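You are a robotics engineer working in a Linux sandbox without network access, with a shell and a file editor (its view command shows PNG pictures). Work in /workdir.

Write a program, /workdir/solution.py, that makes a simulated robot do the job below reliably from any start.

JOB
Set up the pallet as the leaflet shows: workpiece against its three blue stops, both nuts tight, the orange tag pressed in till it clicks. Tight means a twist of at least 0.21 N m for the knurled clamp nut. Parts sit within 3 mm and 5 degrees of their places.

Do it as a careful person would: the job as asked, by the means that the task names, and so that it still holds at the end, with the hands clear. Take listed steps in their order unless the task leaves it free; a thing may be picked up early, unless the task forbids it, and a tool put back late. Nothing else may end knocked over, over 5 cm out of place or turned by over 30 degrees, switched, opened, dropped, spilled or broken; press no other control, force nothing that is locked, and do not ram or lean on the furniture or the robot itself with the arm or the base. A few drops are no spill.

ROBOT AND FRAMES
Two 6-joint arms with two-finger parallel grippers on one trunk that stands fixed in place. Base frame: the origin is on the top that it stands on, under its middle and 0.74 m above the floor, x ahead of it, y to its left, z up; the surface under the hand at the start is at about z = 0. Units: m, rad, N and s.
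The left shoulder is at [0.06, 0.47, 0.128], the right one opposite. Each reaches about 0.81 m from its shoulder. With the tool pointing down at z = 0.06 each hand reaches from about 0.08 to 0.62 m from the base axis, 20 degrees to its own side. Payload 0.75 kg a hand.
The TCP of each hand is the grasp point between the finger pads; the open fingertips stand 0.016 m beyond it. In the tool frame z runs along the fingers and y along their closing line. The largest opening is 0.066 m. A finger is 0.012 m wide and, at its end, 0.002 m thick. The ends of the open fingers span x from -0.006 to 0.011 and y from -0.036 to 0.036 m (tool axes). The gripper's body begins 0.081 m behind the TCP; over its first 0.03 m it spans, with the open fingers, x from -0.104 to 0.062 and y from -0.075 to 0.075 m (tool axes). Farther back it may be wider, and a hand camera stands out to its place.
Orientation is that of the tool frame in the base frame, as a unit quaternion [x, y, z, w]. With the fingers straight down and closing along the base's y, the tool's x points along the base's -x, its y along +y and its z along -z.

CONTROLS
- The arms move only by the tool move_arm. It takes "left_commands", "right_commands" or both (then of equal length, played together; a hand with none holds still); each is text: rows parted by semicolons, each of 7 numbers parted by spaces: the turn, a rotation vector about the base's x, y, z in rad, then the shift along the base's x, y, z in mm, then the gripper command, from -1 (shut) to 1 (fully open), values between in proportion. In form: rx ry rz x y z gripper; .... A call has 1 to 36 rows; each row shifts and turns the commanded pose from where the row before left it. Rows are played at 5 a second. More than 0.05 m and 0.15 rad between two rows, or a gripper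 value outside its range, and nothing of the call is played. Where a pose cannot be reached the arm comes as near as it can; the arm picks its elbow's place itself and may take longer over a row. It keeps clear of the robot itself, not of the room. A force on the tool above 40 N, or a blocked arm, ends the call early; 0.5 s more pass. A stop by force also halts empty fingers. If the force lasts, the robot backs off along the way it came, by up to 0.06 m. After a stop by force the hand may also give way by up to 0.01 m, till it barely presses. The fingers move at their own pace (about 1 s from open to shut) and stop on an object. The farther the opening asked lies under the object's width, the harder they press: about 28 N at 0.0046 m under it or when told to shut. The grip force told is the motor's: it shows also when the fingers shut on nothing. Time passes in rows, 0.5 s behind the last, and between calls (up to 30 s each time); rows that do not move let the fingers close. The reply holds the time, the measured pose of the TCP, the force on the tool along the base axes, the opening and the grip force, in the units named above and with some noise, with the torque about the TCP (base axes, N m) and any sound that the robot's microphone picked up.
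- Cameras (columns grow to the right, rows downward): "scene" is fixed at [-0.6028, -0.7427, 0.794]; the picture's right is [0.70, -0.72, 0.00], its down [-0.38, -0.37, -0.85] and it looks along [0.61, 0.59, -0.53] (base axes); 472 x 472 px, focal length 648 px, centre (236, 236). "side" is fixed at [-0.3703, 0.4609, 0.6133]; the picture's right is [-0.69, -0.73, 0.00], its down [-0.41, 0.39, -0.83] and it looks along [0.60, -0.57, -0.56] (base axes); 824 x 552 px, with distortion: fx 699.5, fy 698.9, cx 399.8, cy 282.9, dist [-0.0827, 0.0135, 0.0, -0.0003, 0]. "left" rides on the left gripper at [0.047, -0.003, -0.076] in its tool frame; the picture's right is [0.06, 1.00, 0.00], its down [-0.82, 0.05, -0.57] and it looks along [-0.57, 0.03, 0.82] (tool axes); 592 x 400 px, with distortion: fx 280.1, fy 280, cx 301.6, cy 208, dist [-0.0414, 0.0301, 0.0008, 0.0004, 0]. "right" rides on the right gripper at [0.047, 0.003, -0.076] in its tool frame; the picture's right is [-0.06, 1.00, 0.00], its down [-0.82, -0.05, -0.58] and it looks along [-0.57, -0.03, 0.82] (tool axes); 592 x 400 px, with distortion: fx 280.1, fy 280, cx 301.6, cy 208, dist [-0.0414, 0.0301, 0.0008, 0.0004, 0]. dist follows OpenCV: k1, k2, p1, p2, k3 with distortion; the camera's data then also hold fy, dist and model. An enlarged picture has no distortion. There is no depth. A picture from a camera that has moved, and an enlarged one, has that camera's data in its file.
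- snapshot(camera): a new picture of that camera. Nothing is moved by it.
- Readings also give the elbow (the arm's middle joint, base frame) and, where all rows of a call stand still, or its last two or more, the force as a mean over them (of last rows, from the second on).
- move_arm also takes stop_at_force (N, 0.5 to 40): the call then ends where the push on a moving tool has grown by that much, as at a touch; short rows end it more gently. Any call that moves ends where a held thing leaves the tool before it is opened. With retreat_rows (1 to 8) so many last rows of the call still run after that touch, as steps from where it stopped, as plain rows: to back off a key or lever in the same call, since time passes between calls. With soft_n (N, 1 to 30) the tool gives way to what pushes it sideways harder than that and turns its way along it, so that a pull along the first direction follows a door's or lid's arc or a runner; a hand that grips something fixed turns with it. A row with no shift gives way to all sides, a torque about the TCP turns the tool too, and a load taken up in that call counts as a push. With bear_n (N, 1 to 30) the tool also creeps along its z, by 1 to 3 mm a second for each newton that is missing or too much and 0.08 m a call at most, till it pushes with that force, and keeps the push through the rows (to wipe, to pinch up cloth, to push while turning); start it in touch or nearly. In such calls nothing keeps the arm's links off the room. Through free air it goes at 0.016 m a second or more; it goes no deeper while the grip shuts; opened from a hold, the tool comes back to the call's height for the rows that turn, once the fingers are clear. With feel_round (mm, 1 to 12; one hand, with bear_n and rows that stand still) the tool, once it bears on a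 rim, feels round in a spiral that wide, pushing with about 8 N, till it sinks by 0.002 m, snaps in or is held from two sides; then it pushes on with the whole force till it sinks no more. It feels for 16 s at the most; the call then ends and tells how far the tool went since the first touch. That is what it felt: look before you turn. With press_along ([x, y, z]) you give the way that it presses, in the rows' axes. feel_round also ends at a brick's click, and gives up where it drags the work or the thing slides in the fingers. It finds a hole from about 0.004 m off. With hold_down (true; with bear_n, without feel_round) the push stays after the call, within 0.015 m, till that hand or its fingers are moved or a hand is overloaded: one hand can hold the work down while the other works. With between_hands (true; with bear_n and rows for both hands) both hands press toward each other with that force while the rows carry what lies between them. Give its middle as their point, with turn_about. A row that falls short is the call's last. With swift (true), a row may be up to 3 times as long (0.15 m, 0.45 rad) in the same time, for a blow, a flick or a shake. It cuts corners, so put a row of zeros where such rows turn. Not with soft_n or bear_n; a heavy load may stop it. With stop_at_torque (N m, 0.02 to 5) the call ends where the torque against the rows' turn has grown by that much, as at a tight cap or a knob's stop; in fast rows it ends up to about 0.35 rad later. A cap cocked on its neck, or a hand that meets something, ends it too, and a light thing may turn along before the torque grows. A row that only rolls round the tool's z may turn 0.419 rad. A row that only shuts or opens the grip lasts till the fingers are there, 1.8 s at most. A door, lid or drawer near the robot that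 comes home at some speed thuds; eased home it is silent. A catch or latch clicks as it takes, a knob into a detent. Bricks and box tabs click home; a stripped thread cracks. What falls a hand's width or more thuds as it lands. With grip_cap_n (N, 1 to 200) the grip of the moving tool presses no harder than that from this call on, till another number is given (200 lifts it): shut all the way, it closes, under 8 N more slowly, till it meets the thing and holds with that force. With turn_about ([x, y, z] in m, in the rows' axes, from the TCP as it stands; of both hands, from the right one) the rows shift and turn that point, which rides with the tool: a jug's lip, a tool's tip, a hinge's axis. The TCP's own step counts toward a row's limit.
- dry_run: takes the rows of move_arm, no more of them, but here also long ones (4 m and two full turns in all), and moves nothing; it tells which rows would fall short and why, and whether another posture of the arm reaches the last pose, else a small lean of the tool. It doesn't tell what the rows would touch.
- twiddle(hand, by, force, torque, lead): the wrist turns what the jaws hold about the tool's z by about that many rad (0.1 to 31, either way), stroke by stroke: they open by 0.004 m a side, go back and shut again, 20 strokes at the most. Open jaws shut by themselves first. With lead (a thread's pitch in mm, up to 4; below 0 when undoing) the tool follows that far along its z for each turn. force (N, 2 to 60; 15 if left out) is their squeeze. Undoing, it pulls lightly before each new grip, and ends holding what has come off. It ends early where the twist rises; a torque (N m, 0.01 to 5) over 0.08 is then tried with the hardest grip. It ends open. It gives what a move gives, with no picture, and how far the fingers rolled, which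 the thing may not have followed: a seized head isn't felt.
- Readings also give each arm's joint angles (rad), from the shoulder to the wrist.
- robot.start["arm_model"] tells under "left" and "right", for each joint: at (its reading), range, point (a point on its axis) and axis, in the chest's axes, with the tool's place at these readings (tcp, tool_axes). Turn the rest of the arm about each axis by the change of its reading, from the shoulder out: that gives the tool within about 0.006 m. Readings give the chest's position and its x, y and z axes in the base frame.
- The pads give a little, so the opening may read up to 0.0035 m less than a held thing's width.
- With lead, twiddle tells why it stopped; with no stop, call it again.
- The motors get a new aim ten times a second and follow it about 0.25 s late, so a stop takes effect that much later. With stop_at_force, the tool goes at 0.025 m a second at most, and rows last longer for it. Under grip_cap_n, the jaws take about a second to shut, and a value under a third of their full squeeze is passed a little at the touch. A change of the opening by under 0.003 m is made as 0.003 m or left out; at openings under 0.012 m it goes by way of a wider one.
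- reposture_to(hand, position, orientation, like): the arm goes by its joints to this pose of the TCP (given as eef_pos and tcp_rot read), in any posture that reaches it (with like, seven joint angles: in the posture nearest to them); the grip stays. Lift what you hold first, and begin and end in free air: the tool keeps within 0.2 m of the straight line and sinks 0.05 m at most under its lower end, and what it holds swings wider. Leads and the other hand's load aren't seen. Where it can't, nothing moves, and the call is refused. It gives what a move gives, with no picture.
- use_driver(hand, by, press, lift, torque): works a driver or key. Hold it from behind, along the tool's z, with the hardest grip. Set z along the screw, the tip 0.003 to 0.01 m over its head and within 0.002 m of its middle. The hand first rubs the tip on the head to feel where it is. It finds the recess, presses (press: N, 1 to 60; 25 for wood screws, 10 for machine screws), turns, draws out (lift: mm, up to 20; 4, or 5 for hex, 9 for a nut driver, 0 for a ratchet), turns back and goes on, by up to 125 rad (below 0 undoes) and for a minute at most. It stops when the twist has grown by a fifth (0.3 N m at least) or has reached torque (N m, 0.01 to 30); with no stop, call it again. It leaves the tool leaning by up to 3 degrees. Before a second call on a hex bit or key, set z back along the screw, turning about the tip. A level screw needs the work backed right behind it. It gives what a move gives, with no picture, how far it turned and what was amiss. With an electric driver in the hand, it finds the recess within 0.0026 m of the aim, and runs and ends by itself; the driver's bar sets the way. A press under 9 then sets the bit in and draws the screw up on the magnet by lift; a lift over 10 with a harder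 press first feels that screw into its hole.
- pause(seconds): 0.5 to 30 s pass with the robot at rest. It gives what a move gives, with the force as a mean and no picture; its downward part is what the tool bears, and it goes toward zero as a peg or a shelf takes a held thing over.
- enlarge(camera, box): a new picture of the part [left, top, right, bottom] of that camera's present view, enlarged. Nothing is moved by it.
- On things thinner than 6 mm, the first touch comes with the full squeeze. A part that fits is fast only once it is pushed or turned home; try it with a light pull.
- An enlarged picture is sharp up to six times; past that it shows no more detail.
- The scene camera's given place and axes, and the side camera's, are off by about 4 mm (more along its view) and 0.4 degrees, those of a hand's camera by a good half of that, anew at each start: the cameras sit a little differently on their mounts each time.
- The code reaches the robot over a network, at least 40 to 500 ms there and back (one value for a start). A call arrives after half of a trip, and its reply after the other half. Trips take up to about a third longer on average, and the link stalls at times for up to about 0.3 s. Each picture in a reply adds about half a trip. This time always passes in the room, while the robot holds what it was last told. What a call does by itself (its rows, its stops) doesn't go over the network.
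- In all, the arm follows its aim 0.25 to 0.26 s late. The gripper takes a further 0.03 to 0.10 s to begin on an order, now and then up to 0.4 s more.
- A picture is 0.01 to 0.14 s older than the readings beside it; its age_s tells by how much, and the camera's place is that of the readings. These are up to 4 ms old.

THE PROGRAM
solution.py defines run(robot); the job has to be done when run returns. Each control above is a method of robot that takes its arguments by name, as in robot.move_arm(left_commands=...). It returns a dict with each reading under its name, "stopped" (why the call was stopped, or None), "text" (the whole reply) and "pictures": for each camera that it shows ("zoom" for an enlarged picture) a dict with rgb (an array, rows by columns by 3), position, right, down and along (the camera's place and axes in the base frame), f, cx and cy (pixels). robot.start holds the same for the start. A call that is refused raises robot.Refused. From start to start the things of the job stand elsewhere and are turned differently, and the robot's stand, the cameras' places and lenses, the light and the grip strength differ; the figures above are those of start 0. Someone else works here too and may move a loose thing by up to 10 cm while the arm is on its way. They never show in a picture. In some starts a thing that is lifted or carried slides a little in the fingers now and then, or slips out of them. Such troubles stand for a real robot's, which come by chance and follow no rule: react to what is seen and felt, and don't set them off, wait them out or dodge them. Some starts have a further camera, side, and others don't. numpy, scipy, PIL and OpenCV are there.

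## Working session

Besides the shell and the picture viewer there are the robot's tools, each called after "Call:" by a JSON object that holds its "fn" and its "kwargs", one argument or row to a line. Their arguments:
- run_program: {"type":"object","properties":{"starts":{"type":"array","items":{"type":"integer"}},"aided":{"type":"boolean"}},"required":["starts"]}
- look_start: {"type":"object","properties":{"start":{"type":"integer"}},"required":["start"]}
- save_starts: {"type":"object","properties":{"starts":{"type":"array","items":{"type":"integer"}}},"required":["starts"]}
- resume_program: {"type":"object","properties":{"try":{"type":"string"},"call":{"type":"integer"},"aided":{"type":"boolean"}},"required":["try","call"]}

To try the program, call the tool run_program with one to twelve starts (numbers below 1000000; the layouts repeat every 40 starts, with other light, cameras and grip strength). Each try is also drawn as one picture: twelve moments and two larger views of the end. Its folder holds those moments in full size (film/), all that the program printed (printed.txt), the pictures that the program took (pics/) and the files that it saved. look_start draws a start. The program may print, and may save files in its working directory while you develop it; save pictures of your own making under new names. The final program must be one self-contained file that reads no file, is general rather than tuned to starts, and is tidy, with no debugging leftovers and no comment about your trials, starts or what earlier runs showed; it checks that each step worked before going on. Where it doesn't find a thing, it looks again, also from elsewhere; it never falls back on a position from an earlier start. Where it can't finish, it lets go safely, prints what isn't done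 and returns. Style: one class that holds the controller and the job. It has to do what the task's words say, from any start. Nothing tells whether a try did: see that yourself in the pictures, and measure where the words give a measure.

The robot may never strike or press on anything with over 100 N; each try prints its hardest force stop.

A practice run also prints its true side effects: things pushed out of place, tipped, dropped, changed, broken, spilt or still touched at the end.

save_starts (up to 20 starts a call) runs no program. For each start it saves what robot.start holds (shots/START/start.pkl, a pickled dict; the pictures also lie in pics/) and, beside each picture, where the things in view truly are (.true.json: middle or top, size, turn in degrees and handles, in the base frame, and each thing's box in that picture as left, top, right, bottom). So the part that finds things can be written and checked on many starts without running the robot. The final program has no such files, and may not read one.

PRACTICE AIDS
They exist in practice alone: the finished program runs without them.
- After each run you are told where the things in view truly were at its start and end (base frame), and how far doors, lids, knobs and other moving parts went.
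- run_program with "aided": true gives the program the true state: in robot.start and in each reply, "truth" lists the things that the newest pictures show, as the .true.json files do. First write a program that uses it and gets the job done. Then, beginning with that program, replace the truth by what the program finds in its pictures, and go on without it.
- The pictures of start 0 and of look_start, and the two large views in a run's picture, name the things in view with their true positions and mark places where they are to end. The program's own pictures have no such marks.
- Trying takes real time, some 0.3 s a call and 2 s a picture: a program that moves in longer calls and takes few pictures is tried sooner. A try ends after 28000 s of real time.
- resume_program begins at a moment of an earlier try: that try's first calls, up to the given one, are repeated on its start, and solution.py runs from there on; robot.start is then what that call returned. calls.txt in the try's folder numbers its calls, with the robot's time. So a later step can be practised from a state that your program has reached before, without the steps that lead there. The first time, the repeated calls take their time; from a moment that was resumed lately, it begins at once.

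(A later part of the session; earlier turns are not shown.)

```bash
cd /workdir && cat src/m3_things.py src/m4_sight.py
```

```text
# ---------------------------------------------------------------- the things of the job

PALLET_TOP, PITCH, STUD_TOP = 24.0, 30.0, 70.0
FINGERTIP, LENS_PLACE = np.array([2.0, 0.0, 16.0]), np.array([47.0, 2.9, -75.7])
SIGHT_LINE = np.linspace(LENS_PLACE, FINGERTIP, 11)[2:8]
PALLET_ROWS = ("o.ooo.o", "..S.S..", "..o.o..", ".o.o.o.", "o.o.o.o")  # hole, plug or stud


def site(column, row):
    return np.array([(column - 4) * PITCH, (row - 3) * PITCH])


def pallet_shape():
    pieces, marks = [slab(METAL, rounded(220, 160, 8), -PALLET_TOP, 0)], []
    for row, signs in enumerate(PALLET_ROWS, 1):
        for column, sign in enumerate(signs, 1):
            centre = site(column, row)
            if sign == "S":
                pieces += [turned(BLACK, [(5, 0), (5, STUD_TOP - 1), (4, STUD_TOP)], centre),
                           turned(OTHER, [(8.5, 0), (8.5, 8)], centre)]
            elif sign == "o":
                marks.append(mark(DIM, circle(5.6, centre), 0, trust=0.2))
            else:
                marks.append(mark(BROWN, circle(5.35, centre), 0, trust=2.0))
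    plugs = np.array([face.corners.mean(axis=0) for face in marks if face.colour == BROWN])
    return shape("pallet", pieces, marks, 2.0, colour=METAL, plugs=plugs, height=PALLET_TOP)


def tray_shapes():
    holes = np.delete(grid((-69, -23, 23, 69), (-46, 0, 46)), 9, axis=0)
    rack = shape("pin tray", [slab(CREAM, rounded(180, 134, 6), -21, 0)],
                 [mark(OTHER, circle(5.4, centre), 0) for centre in holes], 2.0,
                 colour=CREAM, height=21.0)
    tray = shape("clamp tray", [slab(CREAM, rounded(230, 150, 6), -13, 0)], (), 2.0,
                 colour=CREAM, height=13.0)
    return rack, tray


def grasp_table(model, holds):
    """Tool poses in a part's frame. A hold gives a point, the part's width there and how far
    the fingertips reach past the point. Grasps of one kind differ only by a spin of the part."""
    spins = about(Z, np.arange(0, 360, 180 if model.flat else 15) * DEG)
    own, rows = Record(model=model, pose=np.eye(4)), []
    for point, width, depth in holds:
        leaning = about(Y, np.arange(0, 360, 10) * DEG) @ shift(depth * Z - FINGERTIP)
        for tool in leaning[clearance(hand_shape(width + 2), shift(point) @ leaning, [own]) > 0.3]:
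            end_on = abs(unit(carry(tool, LENS_PLACE))[2]) ** 16 * (not model.flat)
            rows += [(shift(point) @ spin @ tool, width, 6 / depth + 2 * end_on,
                      len(rows) + k * model.flat)
                     for k, spin in enumerate(spins)]
    return Record(**dict(zip(("poses", "widths", "costs", "kinds"), map(np.array, zip(*rows)))))


def part_shape(name, colour, pieces, holds, marks=(), flat=False, tilts=(55, 90)):
    """A loose part. Its origin is the middle of its seat, and its z points up once it is fitted.
    It is sought in each way that it may rest, about the heart of its main piece."""
    heart = pieces[0].centre
    angles = grid(np.arange(0, 360, 30), tilts)
    angles = np.vstack([angles] + [[(0, 0), (0, 180)]] * (not flat)) * DEG
    rests = about(Z, angles[:, 0]) @ about(X, angles[:, 1]) @ shift(-heart)
    reverse = shift(heart) @ about(Z if flat else Y, np.pi) @ shift(-heart)
    model = shape(name, pieces, marks, colour=colour, heart=heart, rests=rests, reverse=reverse,
                  flat=flat)
    model.grasps = grasp_table(model, holds)
    return model


def part_shapes():
    def shank(colour=METAL):
        return disc(colour, 5, -12, 0, 0.8)

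    def creases(*rings):
        return [mark(CREASE, circle(radius), height) for radius, height in rings]

    sphere = [(8 * np.cos(a), 24 + 8 * np.sin(a)) for a in np.linspace(-80, 80, 9) * DEG]
    nose = np.array([(-40, -11), (28, -11), (38, -6), (38, 6), (28, 11), (-40, 11)])
    block = rounded(100, 58, 3)
    by_shank = (-7.5 * Z, 10, 4)
    return {model.name: model for model in (
        part_shape("workpiece", METAL,
                   [slab(METAL, block, 23, 24, 0, 1), slab(OTHER, block, 0, 23, 1)],
                   [((x, 0, 14), 58, 8) for x in (0, -8, 8)],
                   [mark(OTHER, rounded(40, 29, 5, (-22, 7)), 24),
                    mark(OTHER, circle(12, (26, 7)), 24)], flat=True, tilts=[0]),
        part_shape("strap", BROWN, [slab(BROWN, nose, 0, 12, 0.8, 0.8)],
                   [((x, 0, 7), 22, 4.5) for x in (0, -8, 8, -16, 16, -24, 22)],
                   [mark(OTHER, circle(6.3), 12), mark(OTHER, circle(5.3, (-30, 0)), 12)],
                   flat=True, tilts=(0, 90)),
        part_shape("stop pin", BLUE, [disc(BLUE, 8, 0, 32, 0.4, 2), shank()],
                   [(height * Z, 16, depth) for height, depth in ((22, 9), (24, 5), (8, 5))]
                   + [by_shank], creases((8, 30), (6, 32))),
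        part_shape("rest pad", RED,
                   [disc(RED, 10, 0, 11, 0.4, 0.8), disc(METAL, 9, 11, 14, 0, 0.6), shank()],
                   [(7 * Z, 20, 4.5), by_shank]),
        part_shape("datum ball", GREEN, [disc(GREEN, 8, 0, 12, 0.4, 0.6), disc(OTHER, 3.5, 12, 17),
                                         turned(CHROME, sphere), shank()],
                   [(7.5 * Z, 16, 5), (9 * Z, 16, 4), by_shank]),
        part_shape("tag", ORANGE, [disc(ORANGE, 10, 0, 14, 0.4, 1.5), shank(ORANGE)],
                   [(8 * Z, 20, 4.5), (9.5 * Z, 20, 4), by_shank], creases((10, 12.5), (8.5, 14))),
        part_shape("heel post", BLACK,
                   [disc(BLACK, 9, 0, 38, 0.4, 0.6), disc(METAL, 4, 38, 47, 0, 1.5), shank()],
                   [(height * Z, 18, depth) for height, depth in ((28, 9), (29, 5), (9, 5))]),
        part_shape("nut", BLACK, [disc(BLACK, 14.9, 6, 18, 0.8, 1), disc(BLACK, 10, 0, 6)],
                   [(12 * Z, 30, 6)], [mark(OTHER, circle(6), 18, trust=0.3)]),
        part_shape("washer", METAL, [disc(METAL, 13, 4.5, 5, 0, 0.5), disc(OTHER, 13, 0, 4.5, 0.5)],
                   [(3 * Z, 26, 1.5), (2.5 * Z, 26, 6)], [mark(OTHER, circle(5.8), 5, trust=0.3)]))}


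# The leaflet's steps in their order. Each has a part and its place in the pallet's frame, and how
# far above that place the part meets its hole or stud, is let go, and then comes to rest.
STEPS = [Record(name=name, place=shift([*site(*hole), height]) @ about(Z, spin * DEG), rim=rim,
                drop=drop, proud=proud)
         for name, holes, height, spin, rim, drop, proud in (
             ("rest pad", [(4, 4), (3, 3), (5, 3)], 0, 0, 12, 0, 0),
             ("stop pin", [(3, 5), (5, 5), (2, 4)], 0, 0, 12, 0, 0),
             ("datum ball", [(7, 5), (1, 1)], 0, 0, 12, 0, 0),
             ("heel post", [(5, 1), (3, 1)], 0, 0, 12, 0, 0),
             ("workpiece", [(4 - 2 / PITCH, 3 + 23 / PITCH)], 14, 0, 0, 0, 0),
             ("strap", [(5, 2), (3, 2)], 38, 90, 32, 0, 0),
             ("washer", [(5, 2), (3, 2)], 50, 0, 20, 6, 0),
             ("nut", [(5, 2), (3, 2)], 55, 0, 15, 9, 9),
             ("tag", [(7, 1)], 0, 0, 12, 3, 2)) for hole in holes]


BESIDE_STOPS = np.array([2.0, -3.0, 0.0])  # where the workpiece is lowered, from its place


def sits_right(step, frame):
    """Whether a part with this pose in the pallet's frame is as it should be once let go."""
    x, y, z = (frame - step.place)[:3, 3]
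    tilt = angle_between(frame[:3, 2], Z)
    spin = angle_between(frame[:3, 0], step.place[:3, 0]) * (step.name in ("workpiece", "strap"))
    if step.name == "workpiece" and max(x + 7 * spin, 30 * spin - y) > 0.7:
        return False
    return np.hypot(x, y) < 2.5 and z < step.proud + 2.2 and max(tilt, spin) < 3.5 * DEG


# ---------------------------------------------------------------- seeing

TABLE_TINT = np.array([76.0, 100.0, 90.0])
HUES = {TABLE: (178, 230, 0.11), GREEN: (195, 250, 0.46), BLUE: (100, 165, 0.25),
        RED: (338, 380, 0.22), CREAM: (260, 320, 0.065), ORANGE: (302, 338, 0.36),
        BROWN: (255, 302, 0.27)}  # from and to in degrees, and the least saturation


def evidence_table():
    """How much a pixel of each colour (columns) speaks for a surface of each colour (rows)."""
    table = np.full((14, 14), -0.5)
    table[:, [TABLE, CREAM, BARE]] = -1
    np.fill_diagonal(table, 1)
    table[:, HIDDEN] = table[[OTHER, CHROME]] = 0
    table[[BLACK, METAL, DIM, DIM], [DIM, DIM, BLACK, METAL]] = 0.5, 0.4, 1, -0.3
    table[[METAL, METAL, ORANGE, GREEN], [CREAM, BARE, RED, BLACK]] = -0.7, 0, 0, -0.2
    return table


EVIDENCE = evidence_table()


def table_colour(rgb):
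    """The colour that the bench has in this picture, or None if little of it shows. The darkest
    things in view, the robot's own grey parts, tell roughly what counts as green."""
    pixels = cv2.blur(rgb, (5, 5))[::3, ::3].reshape(-1, 3).astype(float)
    grey = pixels[np.argsort(pixels.sum(axis=1))[:len(pixels) // 4]].mean(axis=0) + 4
    red, green, blue = (pixels / grey * grey[1]).T
    bench = (green > 1.1 * red) & (green < 1.6 * red) & (green > 45) & (green > 0.92 * blue)
    return np.median(pixels[bench], axis=0) if bench.mean() > 0.02 else None


def colour_labels(rgb):
    level = np.log(np.maximum(rgb, 0) + 12)
    warm, cool, light = level[..., 0] - level[..., 1], level[..., 2] - level[..., 1], level.max(2)
    hue, saturation = (np.degrees(np.arctan2(cool, warm)) - 30) % 360 + 30, np.hypot(warm, cool)
    labels = np.where(light < 4.45, DIM, METAL).astype(np.uint8)
    for colour, (start, end, least) in HUES.items():
        labels[(hue >= start) & (hue < end) & (saturation > least)] = colour
    labels[(light < 4.05) & (saturation < 0.2) & ((labels != TABLE) | (light < 3.8))] = BLACK
    return labels


def camera_of(picture):
    axes = Rotation.from_matrix(np.array([picture[k] for k in ("right", "down", "along")]).T)
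    return pose(axes.as_matrix(), np.array(picture["position"]) * 1000)


def view_of(picture, tints, enlarged=False):
    """The picture without distortion and colour cast, with its camera and colour labels. The
    tints that the bench has had in this camera are kept up to date, and tell the cast."""
    bench = None if enlarged else table_colour(picture["rgb"])
    tints += [] if bench is None else [bench / bench[1] / TABLE_TINT * TABLE_TINT[1]]
    cast = np.median(tints, axis=0) if tints else 1.0
    rgb, centre = picture["rgb"].astype(np.float32), np.array([picture["cx"], picture["cy"]]) - 0.5
    if any(picture.get("dist", ())):
        lens, plain = (np.array([[picture["f"], 0, centre[0]], [0, fy, centre[1]], [0, 0, 1]])
                       for fy in (picture["fy"], picture["f"]))
        maps = cv2.initUndistortRectifyMap(lens, np.array(picture["dist"], float), None, plain,
                                           rgb.shape[1::-1], cv2.CV_32FC1)
        rgb = cv2.remap(rgb, *maps, cv2.INTER_CUBIC, borderMode=cv2.BORDER_REPLICATE)
    rgb = cv2.GaussianBlur(rgb / np.float32(cast), (0, 0), 0.7)
    bench = table_colour(rgb)
    rgb *= 1.0 if bench is None else np.clip(TABLE_TINT[1] / bench[1], 0.8, 1.4)
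    return Record(pose=camera_of(picture), rgb=rgb, labels=colour_labels(rgb), focal=picture["f"],
                  centre=centre)


def project(view, points):
    """Pixels and depths of points."""
    local = (points - view.pose[:3, 3]) @ view.pose[:3, :3]
    depth = np.maximum(local[..., 2], 1.0)
    return local[..., :2] / depth[..., None] * view.focal + view.centre, depth


def framed(view, pixels, border=0):
    height, width = view.labels.shape
    return ((pixels[..., 0] >= border) & (pixels[..., 0] < width - 1 - border)
            & (pixels[..., 1] >= border) & (pixels[..., 1] < height - 1 - border))


def labels_at(view, labels, points):
    pixels, _ = project(view, points)
    inside = framed(view, pixels)
    index = (pixels * inside[..., None] + 0.5).astype(int)
    return np.where(inside, labels[index[..., 1], index[..., 0]], HIDDEN)


def covered(view, frame, pieces, margin):
    """The pixels that the pieces cover, and those within a margin, given as an angle."""
    mask = np.zeros(view.labels.shape, np.uint8)
    for item in pieces:
        pixels, depth = project(view, carry(frame, item.rough))
        if depth.max() > 1:
            hull = cv2.convexHull(np.clip(pixels, -2e4, 2e4).round().astype(np.int32))
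            cv2.fillConvexPoly(mask, hull, 1)
            cv2.polylines(mask, [hull], True, 1, round(2 * margin * view.focal))
    return mask > 0


def hidden(eye, points, things):
    result, rays = np.zeros(len(points), bool), unit(points - eye)
    for thing in things:
        toward = carry(thing.pose, thing.model.centre) - eye
        if np.any(toward @ toward - (rays @ toward) ** 2 < thing.model.radius ** 2):
            back = inverse(thing.pose)
            result |= shadowed(thing.model.pieces, carry(back, eye), carry(back, points))
    return result


def match(model, frames, views, labels):
    """For each pose, how many square mm of colour agree with the pictures, less those that
    don't, and how many are in sight at all."""
    points, spots = carry(frames, model.spots.points), model.spots
    score, seen = np.zeros((2, len(frames)))
    for view, picture in zip(views, labels):
        toward = np.einsum("kij,ki->kj", frames[:, :3, :3], view.pose[:3, 3] - frames[:, :3, 3])
        areas = spots.shown[np.argmax(toward @ SIGHT_LINES.T, axis=1)]
        areas = areas * np.where(spots.colours == model.colour, 1.0, 0.4)
        found = labels_at(view, picture, points)
        score += np.sum(areas * EVIDENCE[spots.colours, found], axis=1)
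        seen += np.sum(areas * (found != HIDDEN), axis=1)
    return score, seen


def agreement(thing, views, labels):
    """From -1 to 1, how well the thing's colours agree with the pictures."""
    (score,), (seen,) = match(thing.model, thing.pose[None], views, labels)
    return score / (seen + 40)


def climb(score, guesses, spread, rounds, crowd):
    """The poses near the guesses that score best, by ever finer random tries."""
    dice, best = np.random.default_rng(0), np.reshape(guesses, (-1, 4, 4))
    for level in range(rounds):
        parents = best[np.arange(max(crowd, 12 * len(best))) % len(best)]
        tries = np.concatenate([best, nudged(parents, dice.normal(size=(len(parents), 6))
                                             * spread * 0.68 ** level)])
        best = tries[np.argsort(-score(tries))[:max(12, crowd // 50)]]
    return best


def seek(model, guesses, spread, views, labels, rounds=7, crowd=160):
    """The pose near one of the guesses whose colours match best."""
    return climb(lambda tries: match(model, tries, views, labels)[0], guesses, spread, rounds, crowd)[0]


def seek_rim(model, guesses, spread, views):
    """The same for a part that its colour doesn't set off: the edges of its top face have to run
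    along edges in the pictures. Directions are complex numbers, squared to drop their sign."""
    top = np.nonzero(abs(model.edges.points[:, 2] - model.pieces[0].corners[:, 2].max()) < 0.1)[0]
    top = top[np.linspace(0, len(top) - 1, 48).astype(int)]
    ends = np.array([model.edges.points[top], model.edges.points[top] + model.edges.tangents[top]])
    fields = []
    for view in views:
        down, right = np.gradient(np.log(view.rgb.mean(axis=2).clip(0) + 30))
        runs = (down - 1j * right) ** 2
        fields.append(gaussian_filter(runs / (abs(runs) + 0.025 ** 2) * (view.labels != HIDDEN), 1.5))

    def score(tries):
        starts, stops, total = carry(tries, ends[0]), carry(tries, ends[1]), 0
        for view, field in zip(views, fields):
            pixels = project(view, starts)[0]
            runs = ((project(view, stops)[0] - pixels) @ [1, 1j] + 1e-6) ** 2
            inside = framed(view, pixels)
            columns, rows = np.moveaxis((pixels * inside[..., None] + 0.5).astype(int), -1, 0)
            total = total + np.sum((field[rows, columns] * abs(runs) / runs).real * inside, axis=1)
        return total
    return climb(score, guesses, spread, 9, 16000)[0]


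def outline(view, thing, others):
    """The points of the thing's outline that the camera can see."""
    edges, eye = thing.model.edges, view.pose[:3, 3]
    toward = carry(inverse(thing.pose), eye) - edges.points
    index = np.nonzero((np.sum(edges.first * toward, axis=1) > 0)
                       != (np.sum(edges.second * toward, axis=1) > 0))[0]
    points = carry(thing.pose, edges.points[index])
    pixels, depth = project(view, points)
    keep = framed(view, pixels, 4) & ((edges.colours[index] != CREASE) | (view.focal > 3 * depth))
    keep &= labels_at(view, view.labels, points) != HIDDEN
    keep[keep] = ~hidden(eye, points[keep], others)
    index, points, axes = index[keep], points[keep], thing.pose[:3, :3]
    tangents, rays = edges.tangents[index] @ axes.T, unit(points - eye)
    across = np.cross(tangents, rays)
    across *= np.sign(np.sum(across * (edges.outward[index] @ axes.T), axis=1))[:, None]
    pixels, depth = project(view, points)
    flat = across @ view.pose[:3, :2]
    return Record(points=points, pixels=pixels, normals=unit(flat), colours=edges.colours[index],
                  slopes=across * (view.focal / depth / (norm(flat, axis=1) + 1e-9))[:, None],
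                  weights=edges.weights[index] * norm(across, axis=1) * view.focal / depth)


def edge_offsets(view, line, reach):
    """How far out along its normal each outline point finds an edge, and how sure that is."""
    steps = np.arange(-2 * reach - 5, 2 * reach + 6) / 2
    where = (line.pixels[:, None] + line.normals[:, None] * steps[:, None]).astype(np.float32)
    profile = cv2.remap(view.rgb, where, None, cv2.INTER_LINEAR, borderMode=cv2.BORDER_REPLICATE)
    labels = cv2.remap(view.labels, where, None, cv2.INTER_NEAREST, borderValue=HIDDEN)
    alike = np.maximum(EVIDENCE[line.colours[:, None], labels], 0)
    contrast = norm(profile[:, 3:] - profile[:, :-3], axis=2)
    contrast = (contrast[:, 2:-2][:, 1:] + contrast[:, 2:-2][:, :-1]) / 2
    before, peak, after = contrast[:, :-2], contrast[:, 1:-1], contrast[:, 2:]
    merit = (np.sqrt(peak) * (peak >= np.maximum(before, after)) * (0.4 + alike[:, 1:-9])
             * (1.6 - alike[:, 9:-1]) * np.exp(-(steps[5:-5] / reach) ** 2))
    best = np.arange(len(merit)), merit.argmax(axis=1)
    before, peak, after = before[best], peak[best], after[best]
    fine = np.clip((after - before) / (4 * peak - 2 * before - 2 * after + 1e-6), -0.5, 0.5)
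    return steps[5:-5][best[1]] + fine / 2, np.clip((peak - 5) / 20, 0, 1) * (merit[best] > 0)


def stiffness(spread, frame=np.eye(4)):
    """The information matrix for a pose known to the given spreads about and along its axes."""
    axes = np.kron(np.eye(2), frame[:3, :3])
    return axes @ np.diag(1 / np.asarray(spread, float) ** 2) @ axes.T


def fit(views, things, loose, others=(), reaches=(6, 4, 2, 2)):
    """Moves the loose cameras and things, each given with the pose expected and how firmly,
    till the outlines of the things lie on edges. Each thing is told its support: the share of
    its outline that found an edge. Returns the information matrix of the result."""
    slots = {id(item): slice(6 * k, 6 * k + 6) for k, (item, _, _) in enumerate(loose)}
    screens = list(things) + list(others)
    for reach in reaches:
        rows, offsets, weights, owners = [], [], [], []
        for view in views:
            for number, thing in enumerate(things):
                line = outline(view, thing, screens)
                if len(line.points):
                    offset, sure = edge_offsets(view, line, reach)
                    row = np.zeros((len(offset), 6 * len(loose)))
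                    for item, sign in ((thing, 1), (view, -1)):
                        if id(item) in slots:
                            lever = line.points - item.pose[:3, 3]
                            row[:, slots[id(item)]] = sign * np.c_[np.cross(lever, line.slopes),
                                                                   line.slopes]
                    rows.append(row)
                    offsets.append(offset)
                    weights.append(np.c_[line.weights, sure])
                    owners.append(np.full(len(offset), number))
        firm, pull = np.zeros((6 * len(loose),) * 2), np.zeros(6 * len(loose))
        for item, expected, matrix in loose:
            firm[slots[id(item)], slots[id(item)]] = matrix
            pull[slots[id(item)]] = matrix @ step_between(item.pose, expected)
        for thing in things:
            thing.support = thing.shown = 0.0
        if not rows:
            return firm
        rows, offsets, weights, owners = map(np.concatenate, (rows, offsets, weights, owners))
        step = np.zeros(len(pull))
        for scale in (reach / 2, reach / 3, reach / 4):
            trust = weights.prod(axis=1) / (1 + ((offsets - rows @ step) / scale) ** 2) ** 2
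            information = firm + (rows.T * trust) @ rows
            step = np.linalg.solve(information, pull + rows.T @ (trust * offsets))
        for item, _, _ in loose:
            item.pose = nudged(item.pose, step[slots[id(item)]])
    good = weights[:, 0] * (weights[:, 1] > 0.2) * (abs(offsets - rows @ step) < reach / 2)
    for number, thing in enumerate(things):
        thing.shown = weights[owners == number, 0].sum()
        thing.support = good[owners == number].sum() / (thing.shown + 1e-6)
    return information


def pallet_in(view, model):
    """The pallet, found anywhere in the view by the pattern of its brass plugs, or None."""
    _, _, boxes, pixels = cv2.connectedComponentsWithStats(np.uint8(view.labels == BROWN))
    rays = np.c_[(pixels - view.centre) / view.focal, np.ones(len(pixels))] @ view.pose[:3, :3].T
    depth = (PALLET_TOP - view.pose[2, 3]) / np.minimum(rays[:, 2], -0.01)
    size = boxes[:, 2:4].max(axis=1) * depth / view.focal
    keep = (size > 5) & (size < 16) & (boxes[:, 4] > 0.5 * boxes[:, 2] * boxes[:, 3])
    pixels, spots = pixels[keep], (view.pose[:3, 3] + rays * depth[:, None])[keep] @ [1, 1j, 0]
    plugs = model.plugs @ [1, 1j, 0]
    if len(spots) < 6:
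        return None
    i, j, a, b = grid(*[np.arange(n) for n in (len(spots), len(spots), len(plugs), len(plugs))]).T
    span = abs(plugs[b] - plugs[a])
    scale = (spots[j] - spots[i]) / (plugs[b] - plugs[a] + 1e-6)
    fair = np.nonzero((i < j) & (abs(abs(scale) - 1) < 0.15) & (span > 55) & (span < 130))[0][:6000]
    laid = spots[i[fair], None] + scale[fair, None] * (plugs - plugs[a[fair], None])
    misses = abs(laid[:, None] - spots[:, None])
    lens = np.array([[view.focal, 0, view.centre[0]], [0, view.focal, view.centre[1]], [0, 0, 1]])
    for miss in misses[np.argsort(np.minimum(misses.min(axis=2), 10).sum(axis=1))[:40:8]]:
        near = miss.min(axis=1) < 7
        chosen = model.plugs[miss.argmin(axis=1)[near]]
        if len(np.unique(chosen, axis=0)) >= 6:
            solved, rotation, position = cv2.solvePnP(chosen, pixels[near], lens, None,
                                                      flags=cv2.SOLVEPNP_IPPE)
            if not solved or not np.isfinite(rotation).all():
                continue
            found = Record(model=model, pose=view.pose @ shift(position[:, 0]) @ turn(rotation[:, 0]))
            if found.pose[2, 2] > np.cos(15 * DEG) and abs(found.pose[2, 3] - PALLET_TOP) < 40:
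                fit([view], [found], [(found, found.pose, stiffness([0.05] * 3 + [20] * 3))])
                if found.support > 0.72 and found.shown > 600:
                    return found
    return None
```

```bash
cd /workdir && cat src/m5_room.py src/m6_find.py; cat dev/final.py
```

```text
# ---------------------------------------------------------------- keeping clear

FULL_GAP = 66
SIDE_WALL, BACK_WALL = 530.0, 540.0
LINK_RADII = np.array([35, 30, 68] + [40] * 7)
JOINT_LIMITS = np.array([[0.0, -1.0, 0.68, -2.4, 0.35, -2.98], [2.9, 1.15, 2.75, 2.4, 2.1, 2.98]])


@lru_cache(maxsize=None)
def hand_shape(gap, travel=0):
    """The gripper in its tool frame; the first four pieces are the fingers, which take up the
    room that they need to open by the travel."""
    fingers = []
    for side in (-1, 1):
        blade = [(x, side * (gap / 2 + y), FINGERTIP[2] - s) for s in (0, 60)
                 for x in (-1.6 - 0.43 * s, 8.7 + 0.17 * s)
                 for y in (0.093 * s, 1.7 + 0.44 * s + travel / 2)]
        fingers += [piece(OTHER, blade), box(
            OTHER, (-32, 27), side * (gap / 2 + np.array([5, 28 + travel / 2])), (-75, -42))]
    return shape("hand", fingers + [
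        box(OTHER, (-35, 35), (-76, 76), (-102, -75)), box(OTHER, (35, 62), (-16, 16), (-100, -70)),
        box(OTHER, (-108, -35), (-22, 22), (-140, -86)),
        box(OTHER, (-38, 38), (-38, 38), (-200, -102))], spacing=0)


def gripping_hand(width):
    """The room that the hand needs to take or let go of a part of this width."""
    return hand_shape(round(width) - 2, min(9, FULL_GAP + 2 - round(width)))


def robot_body():
    """The trunk with its leaning mast, and the feet of both arms."""
    mast = np.vstack([at_height(circle(26, centre, 8), z)
                      for centre, z in (((0, 0), 80), ((-170, 0), 600))])
    feet = [[turned(OTHER, [(115, 0), (115, 15), (90, 80), (80, 210)], (60, y)),
             box(OTHER, (-160, 0), (y - 65, y + 65), (0, 70))] for y in (-470, 470)]
    return [Record(pose=np.eye(4), model=shape("robot", pieces, spacing=0)) for pieces in (
        [turned(OTHER, [(52, 0), (52, 45), (40, 95)]), piece(OTHER, mast)], *feet)]


def leaflet_shape(width=440):
    """The easel, from the middle of its foot, and strips of the bare bench round it."""
    easel = piece(METAL, [(x, y, z) for x, z in ((0, 0), (145, 285), (190, 0))
                          for y in (-width / 2, width / 2)])
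    strips = [rounded(24, 60, 1, (-14, y)) for y in range(-210, 211, 30)] + [
        rounded(60, 24, 1, (x, side * (width / 2 + 14))) for side in (-1, 1) for x in (0, 15, 30)]
    return shape("leaflet", [easel], [mark(TABLE, strip, 0) for strip in strips], 10.0, colour=METAL)


def distance_to(pieces, points):
    """A lower bound on how far the points are from the pieces; below zero inside."""
    return np.min([(points @ item.planes[:, :3].T + item.planes[:, 3]).max(axis=-1)
                   for item in pieces], axis=0)


def clearance(model, frames, things, enough=20.0):
    """For each pose of the shape, its least distance from the things, up to what is enough."""
    frames = np.reshape(frames, (-1, 4, 4))
    least, backs = np.full(len(frames), enough), inverse(frames)
    for thing in things:
        index = np.nonzero((least > 0) & (distance_to(model.pieces, carry(backs, carry(
            thing.pose, thing.model.centre))) < thing.model.radius + least))[0]
        if not len(index):
            continue
        inward = backs[index] @ thing.pose
        outward = inverse(inward)
        for solid, other, there, back in ((model, thing.model, outward, inward),
                                          (thing.model, model, inward, outward)):
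            for item in solid.pieces:
                centres = carry(there, item.centre)
                near = distance_to(other.pieces, centres) < item.radius + least[index]
                near &= least[index] > 0
                if near.any():
                    middle = centres[near].mean(axis=0)
                    reach = item.radius + enough + norm(centres[near] - middle, axis=1).max()
                    close = other.points[norm(other.points - middle, axis=1) < reach]
                    if len(close):
                        gaps = distance_to([item], carry(back[near], close)).min(axis=1)
                        least[index[near]] = np.minimum(least[index[near]], gaps)
    return least


def room_between(tools, width, grasp, grasp_width):
    """How near two hands come when one goes to each of the tool poses to take a part over from
    the other, which then lets go and backs off."""
    room = np.full(len(tools), 10.0)
    for opened, back, grasp_opened, grasp_back in ((7, 0, 0, 0), (0, 0, 7, 0), (7, 12, 0, 0),
                                                   (0, 0, 7, 12), (7, 30, 0, 0), (0, 0, 7, 30)):
        giver = Record(model=hand_shape(round(grasp_width + grasp_opened)),
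                       pose=backed(grasp, grasp_back))
        room[room > 0] = np.minimum(room[room > 0], clearance(
            hand_shape(round(width + opened)), backed(tools[room > 0], back), [giver], 10.0))
    return room


def lowest(model, frames):
    corners = np.vstack([item.rough for item in model.pieces])
    return carry(frames, corners)[..., 2].min(axis=-1)


def link_points(links, joints):
    """Points along the middle of the upper arm and the forearm."""
    upper, fore, _, _ = link_poses(links, joints)
    return np.concatenate([carry(upper, np.array([(0, 0, 150), (20, 0, 300), (60, 0, 300)])),
                           carry(fore, np.outer(np.arange(60, 301, 40), Z))], axis=-2)


def leeway(links, joints, tall):
    """How far the arm is from its limits, the walls and the tall things, roughly in radians."""
    points = link_points(links, joints)
    gaps = [SIDE_WALL - LINK_RADII - points[..., 1], BACK_WALL - LINK_RADII - points[..., 0],
            points[..., 2] - 110]
    gaps += [distance_to(thing.model.pieces, carry(inverse(thing.pose), points)) - 50
             for thing in tall]
    return np.minimum(np.minimum(joints - JOINT_LIMITS[0], JOINT_LIMITS[1] - joints).min(axis=-1),
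                      np.min(gaps, axis=(0, -1)) / 150)


# ---------------------------------------------------------------- finding things

BENCH = np.array([[-120, -450], [450, 450]])


def heart(thing):
    return carry(thing.pose, thing.model.heart)


def unspun(part):
    """What keeps a fit from spinning a round part about its axis."""
    return stiffness([9, 9, 9 if part.model.flat else 1e-3, 99, 99, 99], part.pose)


def colour_cloud(colour, views, labels, heights, things=()):
    """Points in free space that some view shows in this colour."""
    dice, points = np.random.default_rng(0), []
    for view, picture in zip(views, labels):
        pixels = np.argwhere(picture == colour)[:, ::-1]
        pixels = pixels[dice.permutation(len(pixels))[:2500]]
        rays = np.c_[(pixels - view.centre) / view.focal, np.ones(len(pixels))] @ view.pose[:3, :3].T
        depth = (dice.uniform(*heights, len(rays)) - view.pose[2, 3]) / np.minimum(rays[:, 2], -1e-3)
        points.append((view.pose[:3, 3] + rays * depth[:, None])[depth < 450])
    points = np.vstack(points)
    points = points[np.all((points[:, :2] > BENCH[0]) & (points[:, :2] < BENCH[1]), axis=1)]
    for thing in things:
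        margin = 20 if thing.model.name == "leaflet" and colour == METAL else 3
        points = points[distance_to(thing.model.pieces, carry(inverse(thing.pose), points)) > margin]
    return points


def votes_for(colour, points, views, labels):
    """How many views speak for this colour at each point; none if there is no clear majority."""
    found = np.array([labels_at(view, picture, points) for view, picture in zip(views, labels)])
    votes = EVIDENCE[colour, found].sum(axis=0)
    return votes * (votes > 0.2 * np.sum(found != HIDDEN, axis=0))


def views_on(point, views, things, count=7):
    """The numbers of the views that show the point largest."""
    sizes = [view.focal / norm(point - view.pose[:3, 3])
             * (labels_at(view, view.labels, point) != HIDDEN) for view in views]
    return [k for k in np.argsort(sizes)[::-1]
            if sizes[k] > 0.55 and not hidden(views[k].pose[:3, 3], point[None], things)[0]][:count]


def find_board(model, views, guesses, reach):
    """A tray or the easel, level and near one of the guesses."""
    board = Record(model=model, pose=seek(model, guesses, np.array([0, 0, 0.2, reach, reach, 0]),
                                          views, [view.labels for view in views], 10, 100))
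    fit(views, [board], [(board, board.pose, stiffness([1e-4, 1e-4, 0.02, 3, 3, 0.01]))])
    return board


def find_leaflet(views):
    guesses = shift(grid([320, 360], np.arange(-150, 151, 50), [0]))
    leaflet = find_board(leaflet_shape(), views, guesses, 20)
    return leaflet if agreement(leaflet, views, [view.labels for view in views]) > 0 else None


def find_tray(model, side, views):
    labels = [view.labels for view in views]
    points = colour_cloud(CREAM, views, labels, [model.height] * 2)
    points = points[(points[:, 1] * side > 60) & (points[:, 0] < 350)]
    points = points[votes_for(CREAM, points, views, labels) >= 2]
    if len(points) < 100:
        return None
    middle = np.percentile(points, [10, 90], axis=0).mean(axis=0)
    return find_board(model, views, shift(middle) @ about(Z, np.arange(0, 180, 20) * DEG), 15)


def unexplained(view, things):
    """The view's labels, with what the things account for shown as hidden or as bare background.
    Parts that lie on the flat ones still show."""
    labels = view.labels.copy()
    for thing in things:
        model, pieces = thing.model, thing.model.pieces
        if model.name in ("pallet", "leaflet", "workpiece", "strap"):
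            own = view.labels == model.colour
            labels[covered(view, thing.pose, pieces, 0.006) & own] = HIDDEN if model.flat else BARE
            pieces = pieces[1:] * (not model.flat) + [face for face in model.marks if face.colour != TABLE]
        if not model.name.endswith("tray"):
            labels[covered(view, thing.pose, pieces, 0.006)] = HIDDEN
    return labels


def examine(model, guesses, spread, views, labels, others):
    """The part that fits the views best near the guesses: upright, upside down, lying or aslant."""
    spread = np.array(spread)
    first, found = seek(model, guesses, spread, views, labels), []
    upright = swung(first @ shift(model.heart), Z) @ shift(-model.heart)
    cases = [(upright, 0, 0.1), (upright @ model.reverse, 0, 0.1 * model.flat), (first, 1, 0.0)]
    if abs(first[2, 2]) < np.cos(10 * DEG):
        cases += [(first @ model.reverse, 1, 0.0)]
    if abs(first[2, 2]) < np.cos(45 * DEG) and not model.flat:
        lying = swung(first @ shift(model.heart), first[:3, 2] * [1, 1, 0]) @ shift(-model.heart)
        cases += [(lying, 0, 0.05), (lying @ model.reverse, 0, 0.05)]
    for guess, aslant, bonus in cases:
        free = np.array([aslant, aslant, 1, 1, 1, 1])
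        part = Record(model=model, pose=seek(model, guess, spread * free / 3, views, labels, 4, 100))
        fit(views, [part], [(part, part.pose, stiffness(free * np.repeat([0.1, 2], 3) + 1e-3))],
            others, (5, 3, 2))
        part.score = match(model, part.pose[None], views, labels)[0][0]
        part.agreement = agreement(part, views, labels)
        part.merit = (part.support + part.agreement + bonus) * has_room(part, others)
        found.append(part)
    return max(found, key=lambda part: part.merit)


def has_room(part, things):
    """Whether the part could be where it seems to be. Shanks and studs may share room with it."""
    for thing in things:
        if thing.model.name in ("pallet", "pin tray"):
            gap = distance_to(thing.model.pieces[:1], carry(inverse(thing.pose), heart(part))) - 4
        else:
            gap = clearance(part.model, part.pose, [thing])[0]
        if gap < -5:
            return False
    return lowest(part.model, part.pose) > -5


def find_parts(models, views, known, top, support):
    """Loose parts of the given shapes, each of which is listed as often as it is missing. They
    are sought up to the height of top, and must have this much support."""
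    labels, parts = [unexplained(view, known) for view in views], []
    for colour in (BROWN, BLUE, RED, GREEN, ORANGE, BLACK, METAL):
        missing = [model for model in models if model.colour == colour]
        points = colour_cloud(colour, views, labels, (2, top), known) if missing else []
        spare = 8
        while missing and len(points) and spare > 0:
            votes = votes_for(colour, points, views, labels)
            near = norm(points - points[votes.argmax()], axis=1) < 14
            if votes.max() < 1.5:
                break
            place, points = points[near & (votes > 0.7 * votes.max())].mean(axis=0), points[~near]
            index, found = views_on(place, views, known), []
            for model in {model.name: model for model in missing if len(index) > 1}.values():
                part = examine(model, shift(place) @ model.rests, [0.2] * 3 + [model.radius / 5] * 3,
                               [views[k] for k in index], [labels[k] for k in index], known + parts)
                if part.agreement > 0 and part.support > support and part.merit > 0.8:
                    found.append(part)
            spare -= 0.2 if len(index) < 2 else not found
            if found:
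                parts.append(max(found, key=lambda part: part.score * part.support))
                del missing[[model.name for model in missing].index(parts[-1].model.name)]
                for view, picture in zip(views, labels):
                    picture[covered(view, parts[-1].pose, parts[-1].model.pieces, 0.006)] = HIDDEN
    return parts


def traced(part, views, things):
    """Moves a part that its colour doesn't set off onto the edges near it, and tells whether
    they show it to be there."""
    fit(views, [part], [(part, part.pose, stiffness([0.05] * 3 + [4] * 3))], things, (8, 5, 3, 2, 2))
    return part.support > 0.5 and part.shown > 40 and has_room(part, things)


def find_fallen(model, pallet, views, things):
    """A metal part that lies on the pallet, or None. The washer is sought lying flat."""
    if model.name == "workpiece":
        spins, heights, spread = (-0.5, 0, 0.5), (14, 26), (0.2, 0.2, 0.2, 8, 8, 6)
    else:
        spins, heights, spread = (0,), (0, 38), (0, 0, 0, 7, 7, 0)
    spots = shift(grid(np.arange(-100, 101, 20), np.arange(-70, 71, 20), heights))
    guesses = pallet.pose @ spots[:, None] @ about(Z, np.array(spins))
    part = Record(model=model, pose=seek_rim(model, guesses, np.array(spread), views), sure=False)
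    found = traced(part, views, things)
    LOG('fallen', model.name, found, heart(part), part.pose[:3, 2], round(part.support, 2), round(part.shown))
    return part if found and part.support > 0.68 and part.shown > 100 else None


def rests_on(part, board):
    under = carry(inverse(board.pose), heart(part)) * [1, 1, 0] - 5 * Z
    return distance_to(board.model.pieces[:1], under) < 0


def rested(part, boards):
    """The part's pose, set to the height at which it rests: on the bench, on a board, with its
    shank in a hole of it or on one of its pegs."""
    if part.model.name == "washer" and part.pose[2, 2] < 0:
        part.pose = part.pose @ part.model.reverse
    levels, low = [0.0], lowest(part.model, part.pose)
    for board in boards:
        if rests_on(part, board):
            levels += [board.model.height + offset for offset in (0, -12, 8)]
    miss = min((level - low for level in levels), key=abs)
    return raised(part.pose, miss * (abs(miss) < 3.5))
import ast,glob
s=''.join(open(f).read() for f in sorted(glob.glob('/workdir/src/m*.py')))+'\n\ndef run(robot):\n    PalletJob(robot).work()\n'
drop=set()
for n in ast.walk(ast.parse(s)):
    if isinstance(n,ast.Expr) and isinstance(n.value,ast.Call) and getattr(n.value.func,'id','') in('LOG','MARK'): drop|=set(range(n.lineno,n.end_lineno+1))
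s=''.join(l for k,l in enumerate(s.splitlines(True),1) if k not in drop); ast.parse(s)
assert 'LOG' not in s and 'MARK' not in s and 'traceback' not in s
open('/workdir/solution.py','w').write(s)
print(len(s.splitlines()),'lines')
for k,l in enumerate(s.splitlines(),1):
    if len(l)>100: print(k,len(l),l.strip())
```

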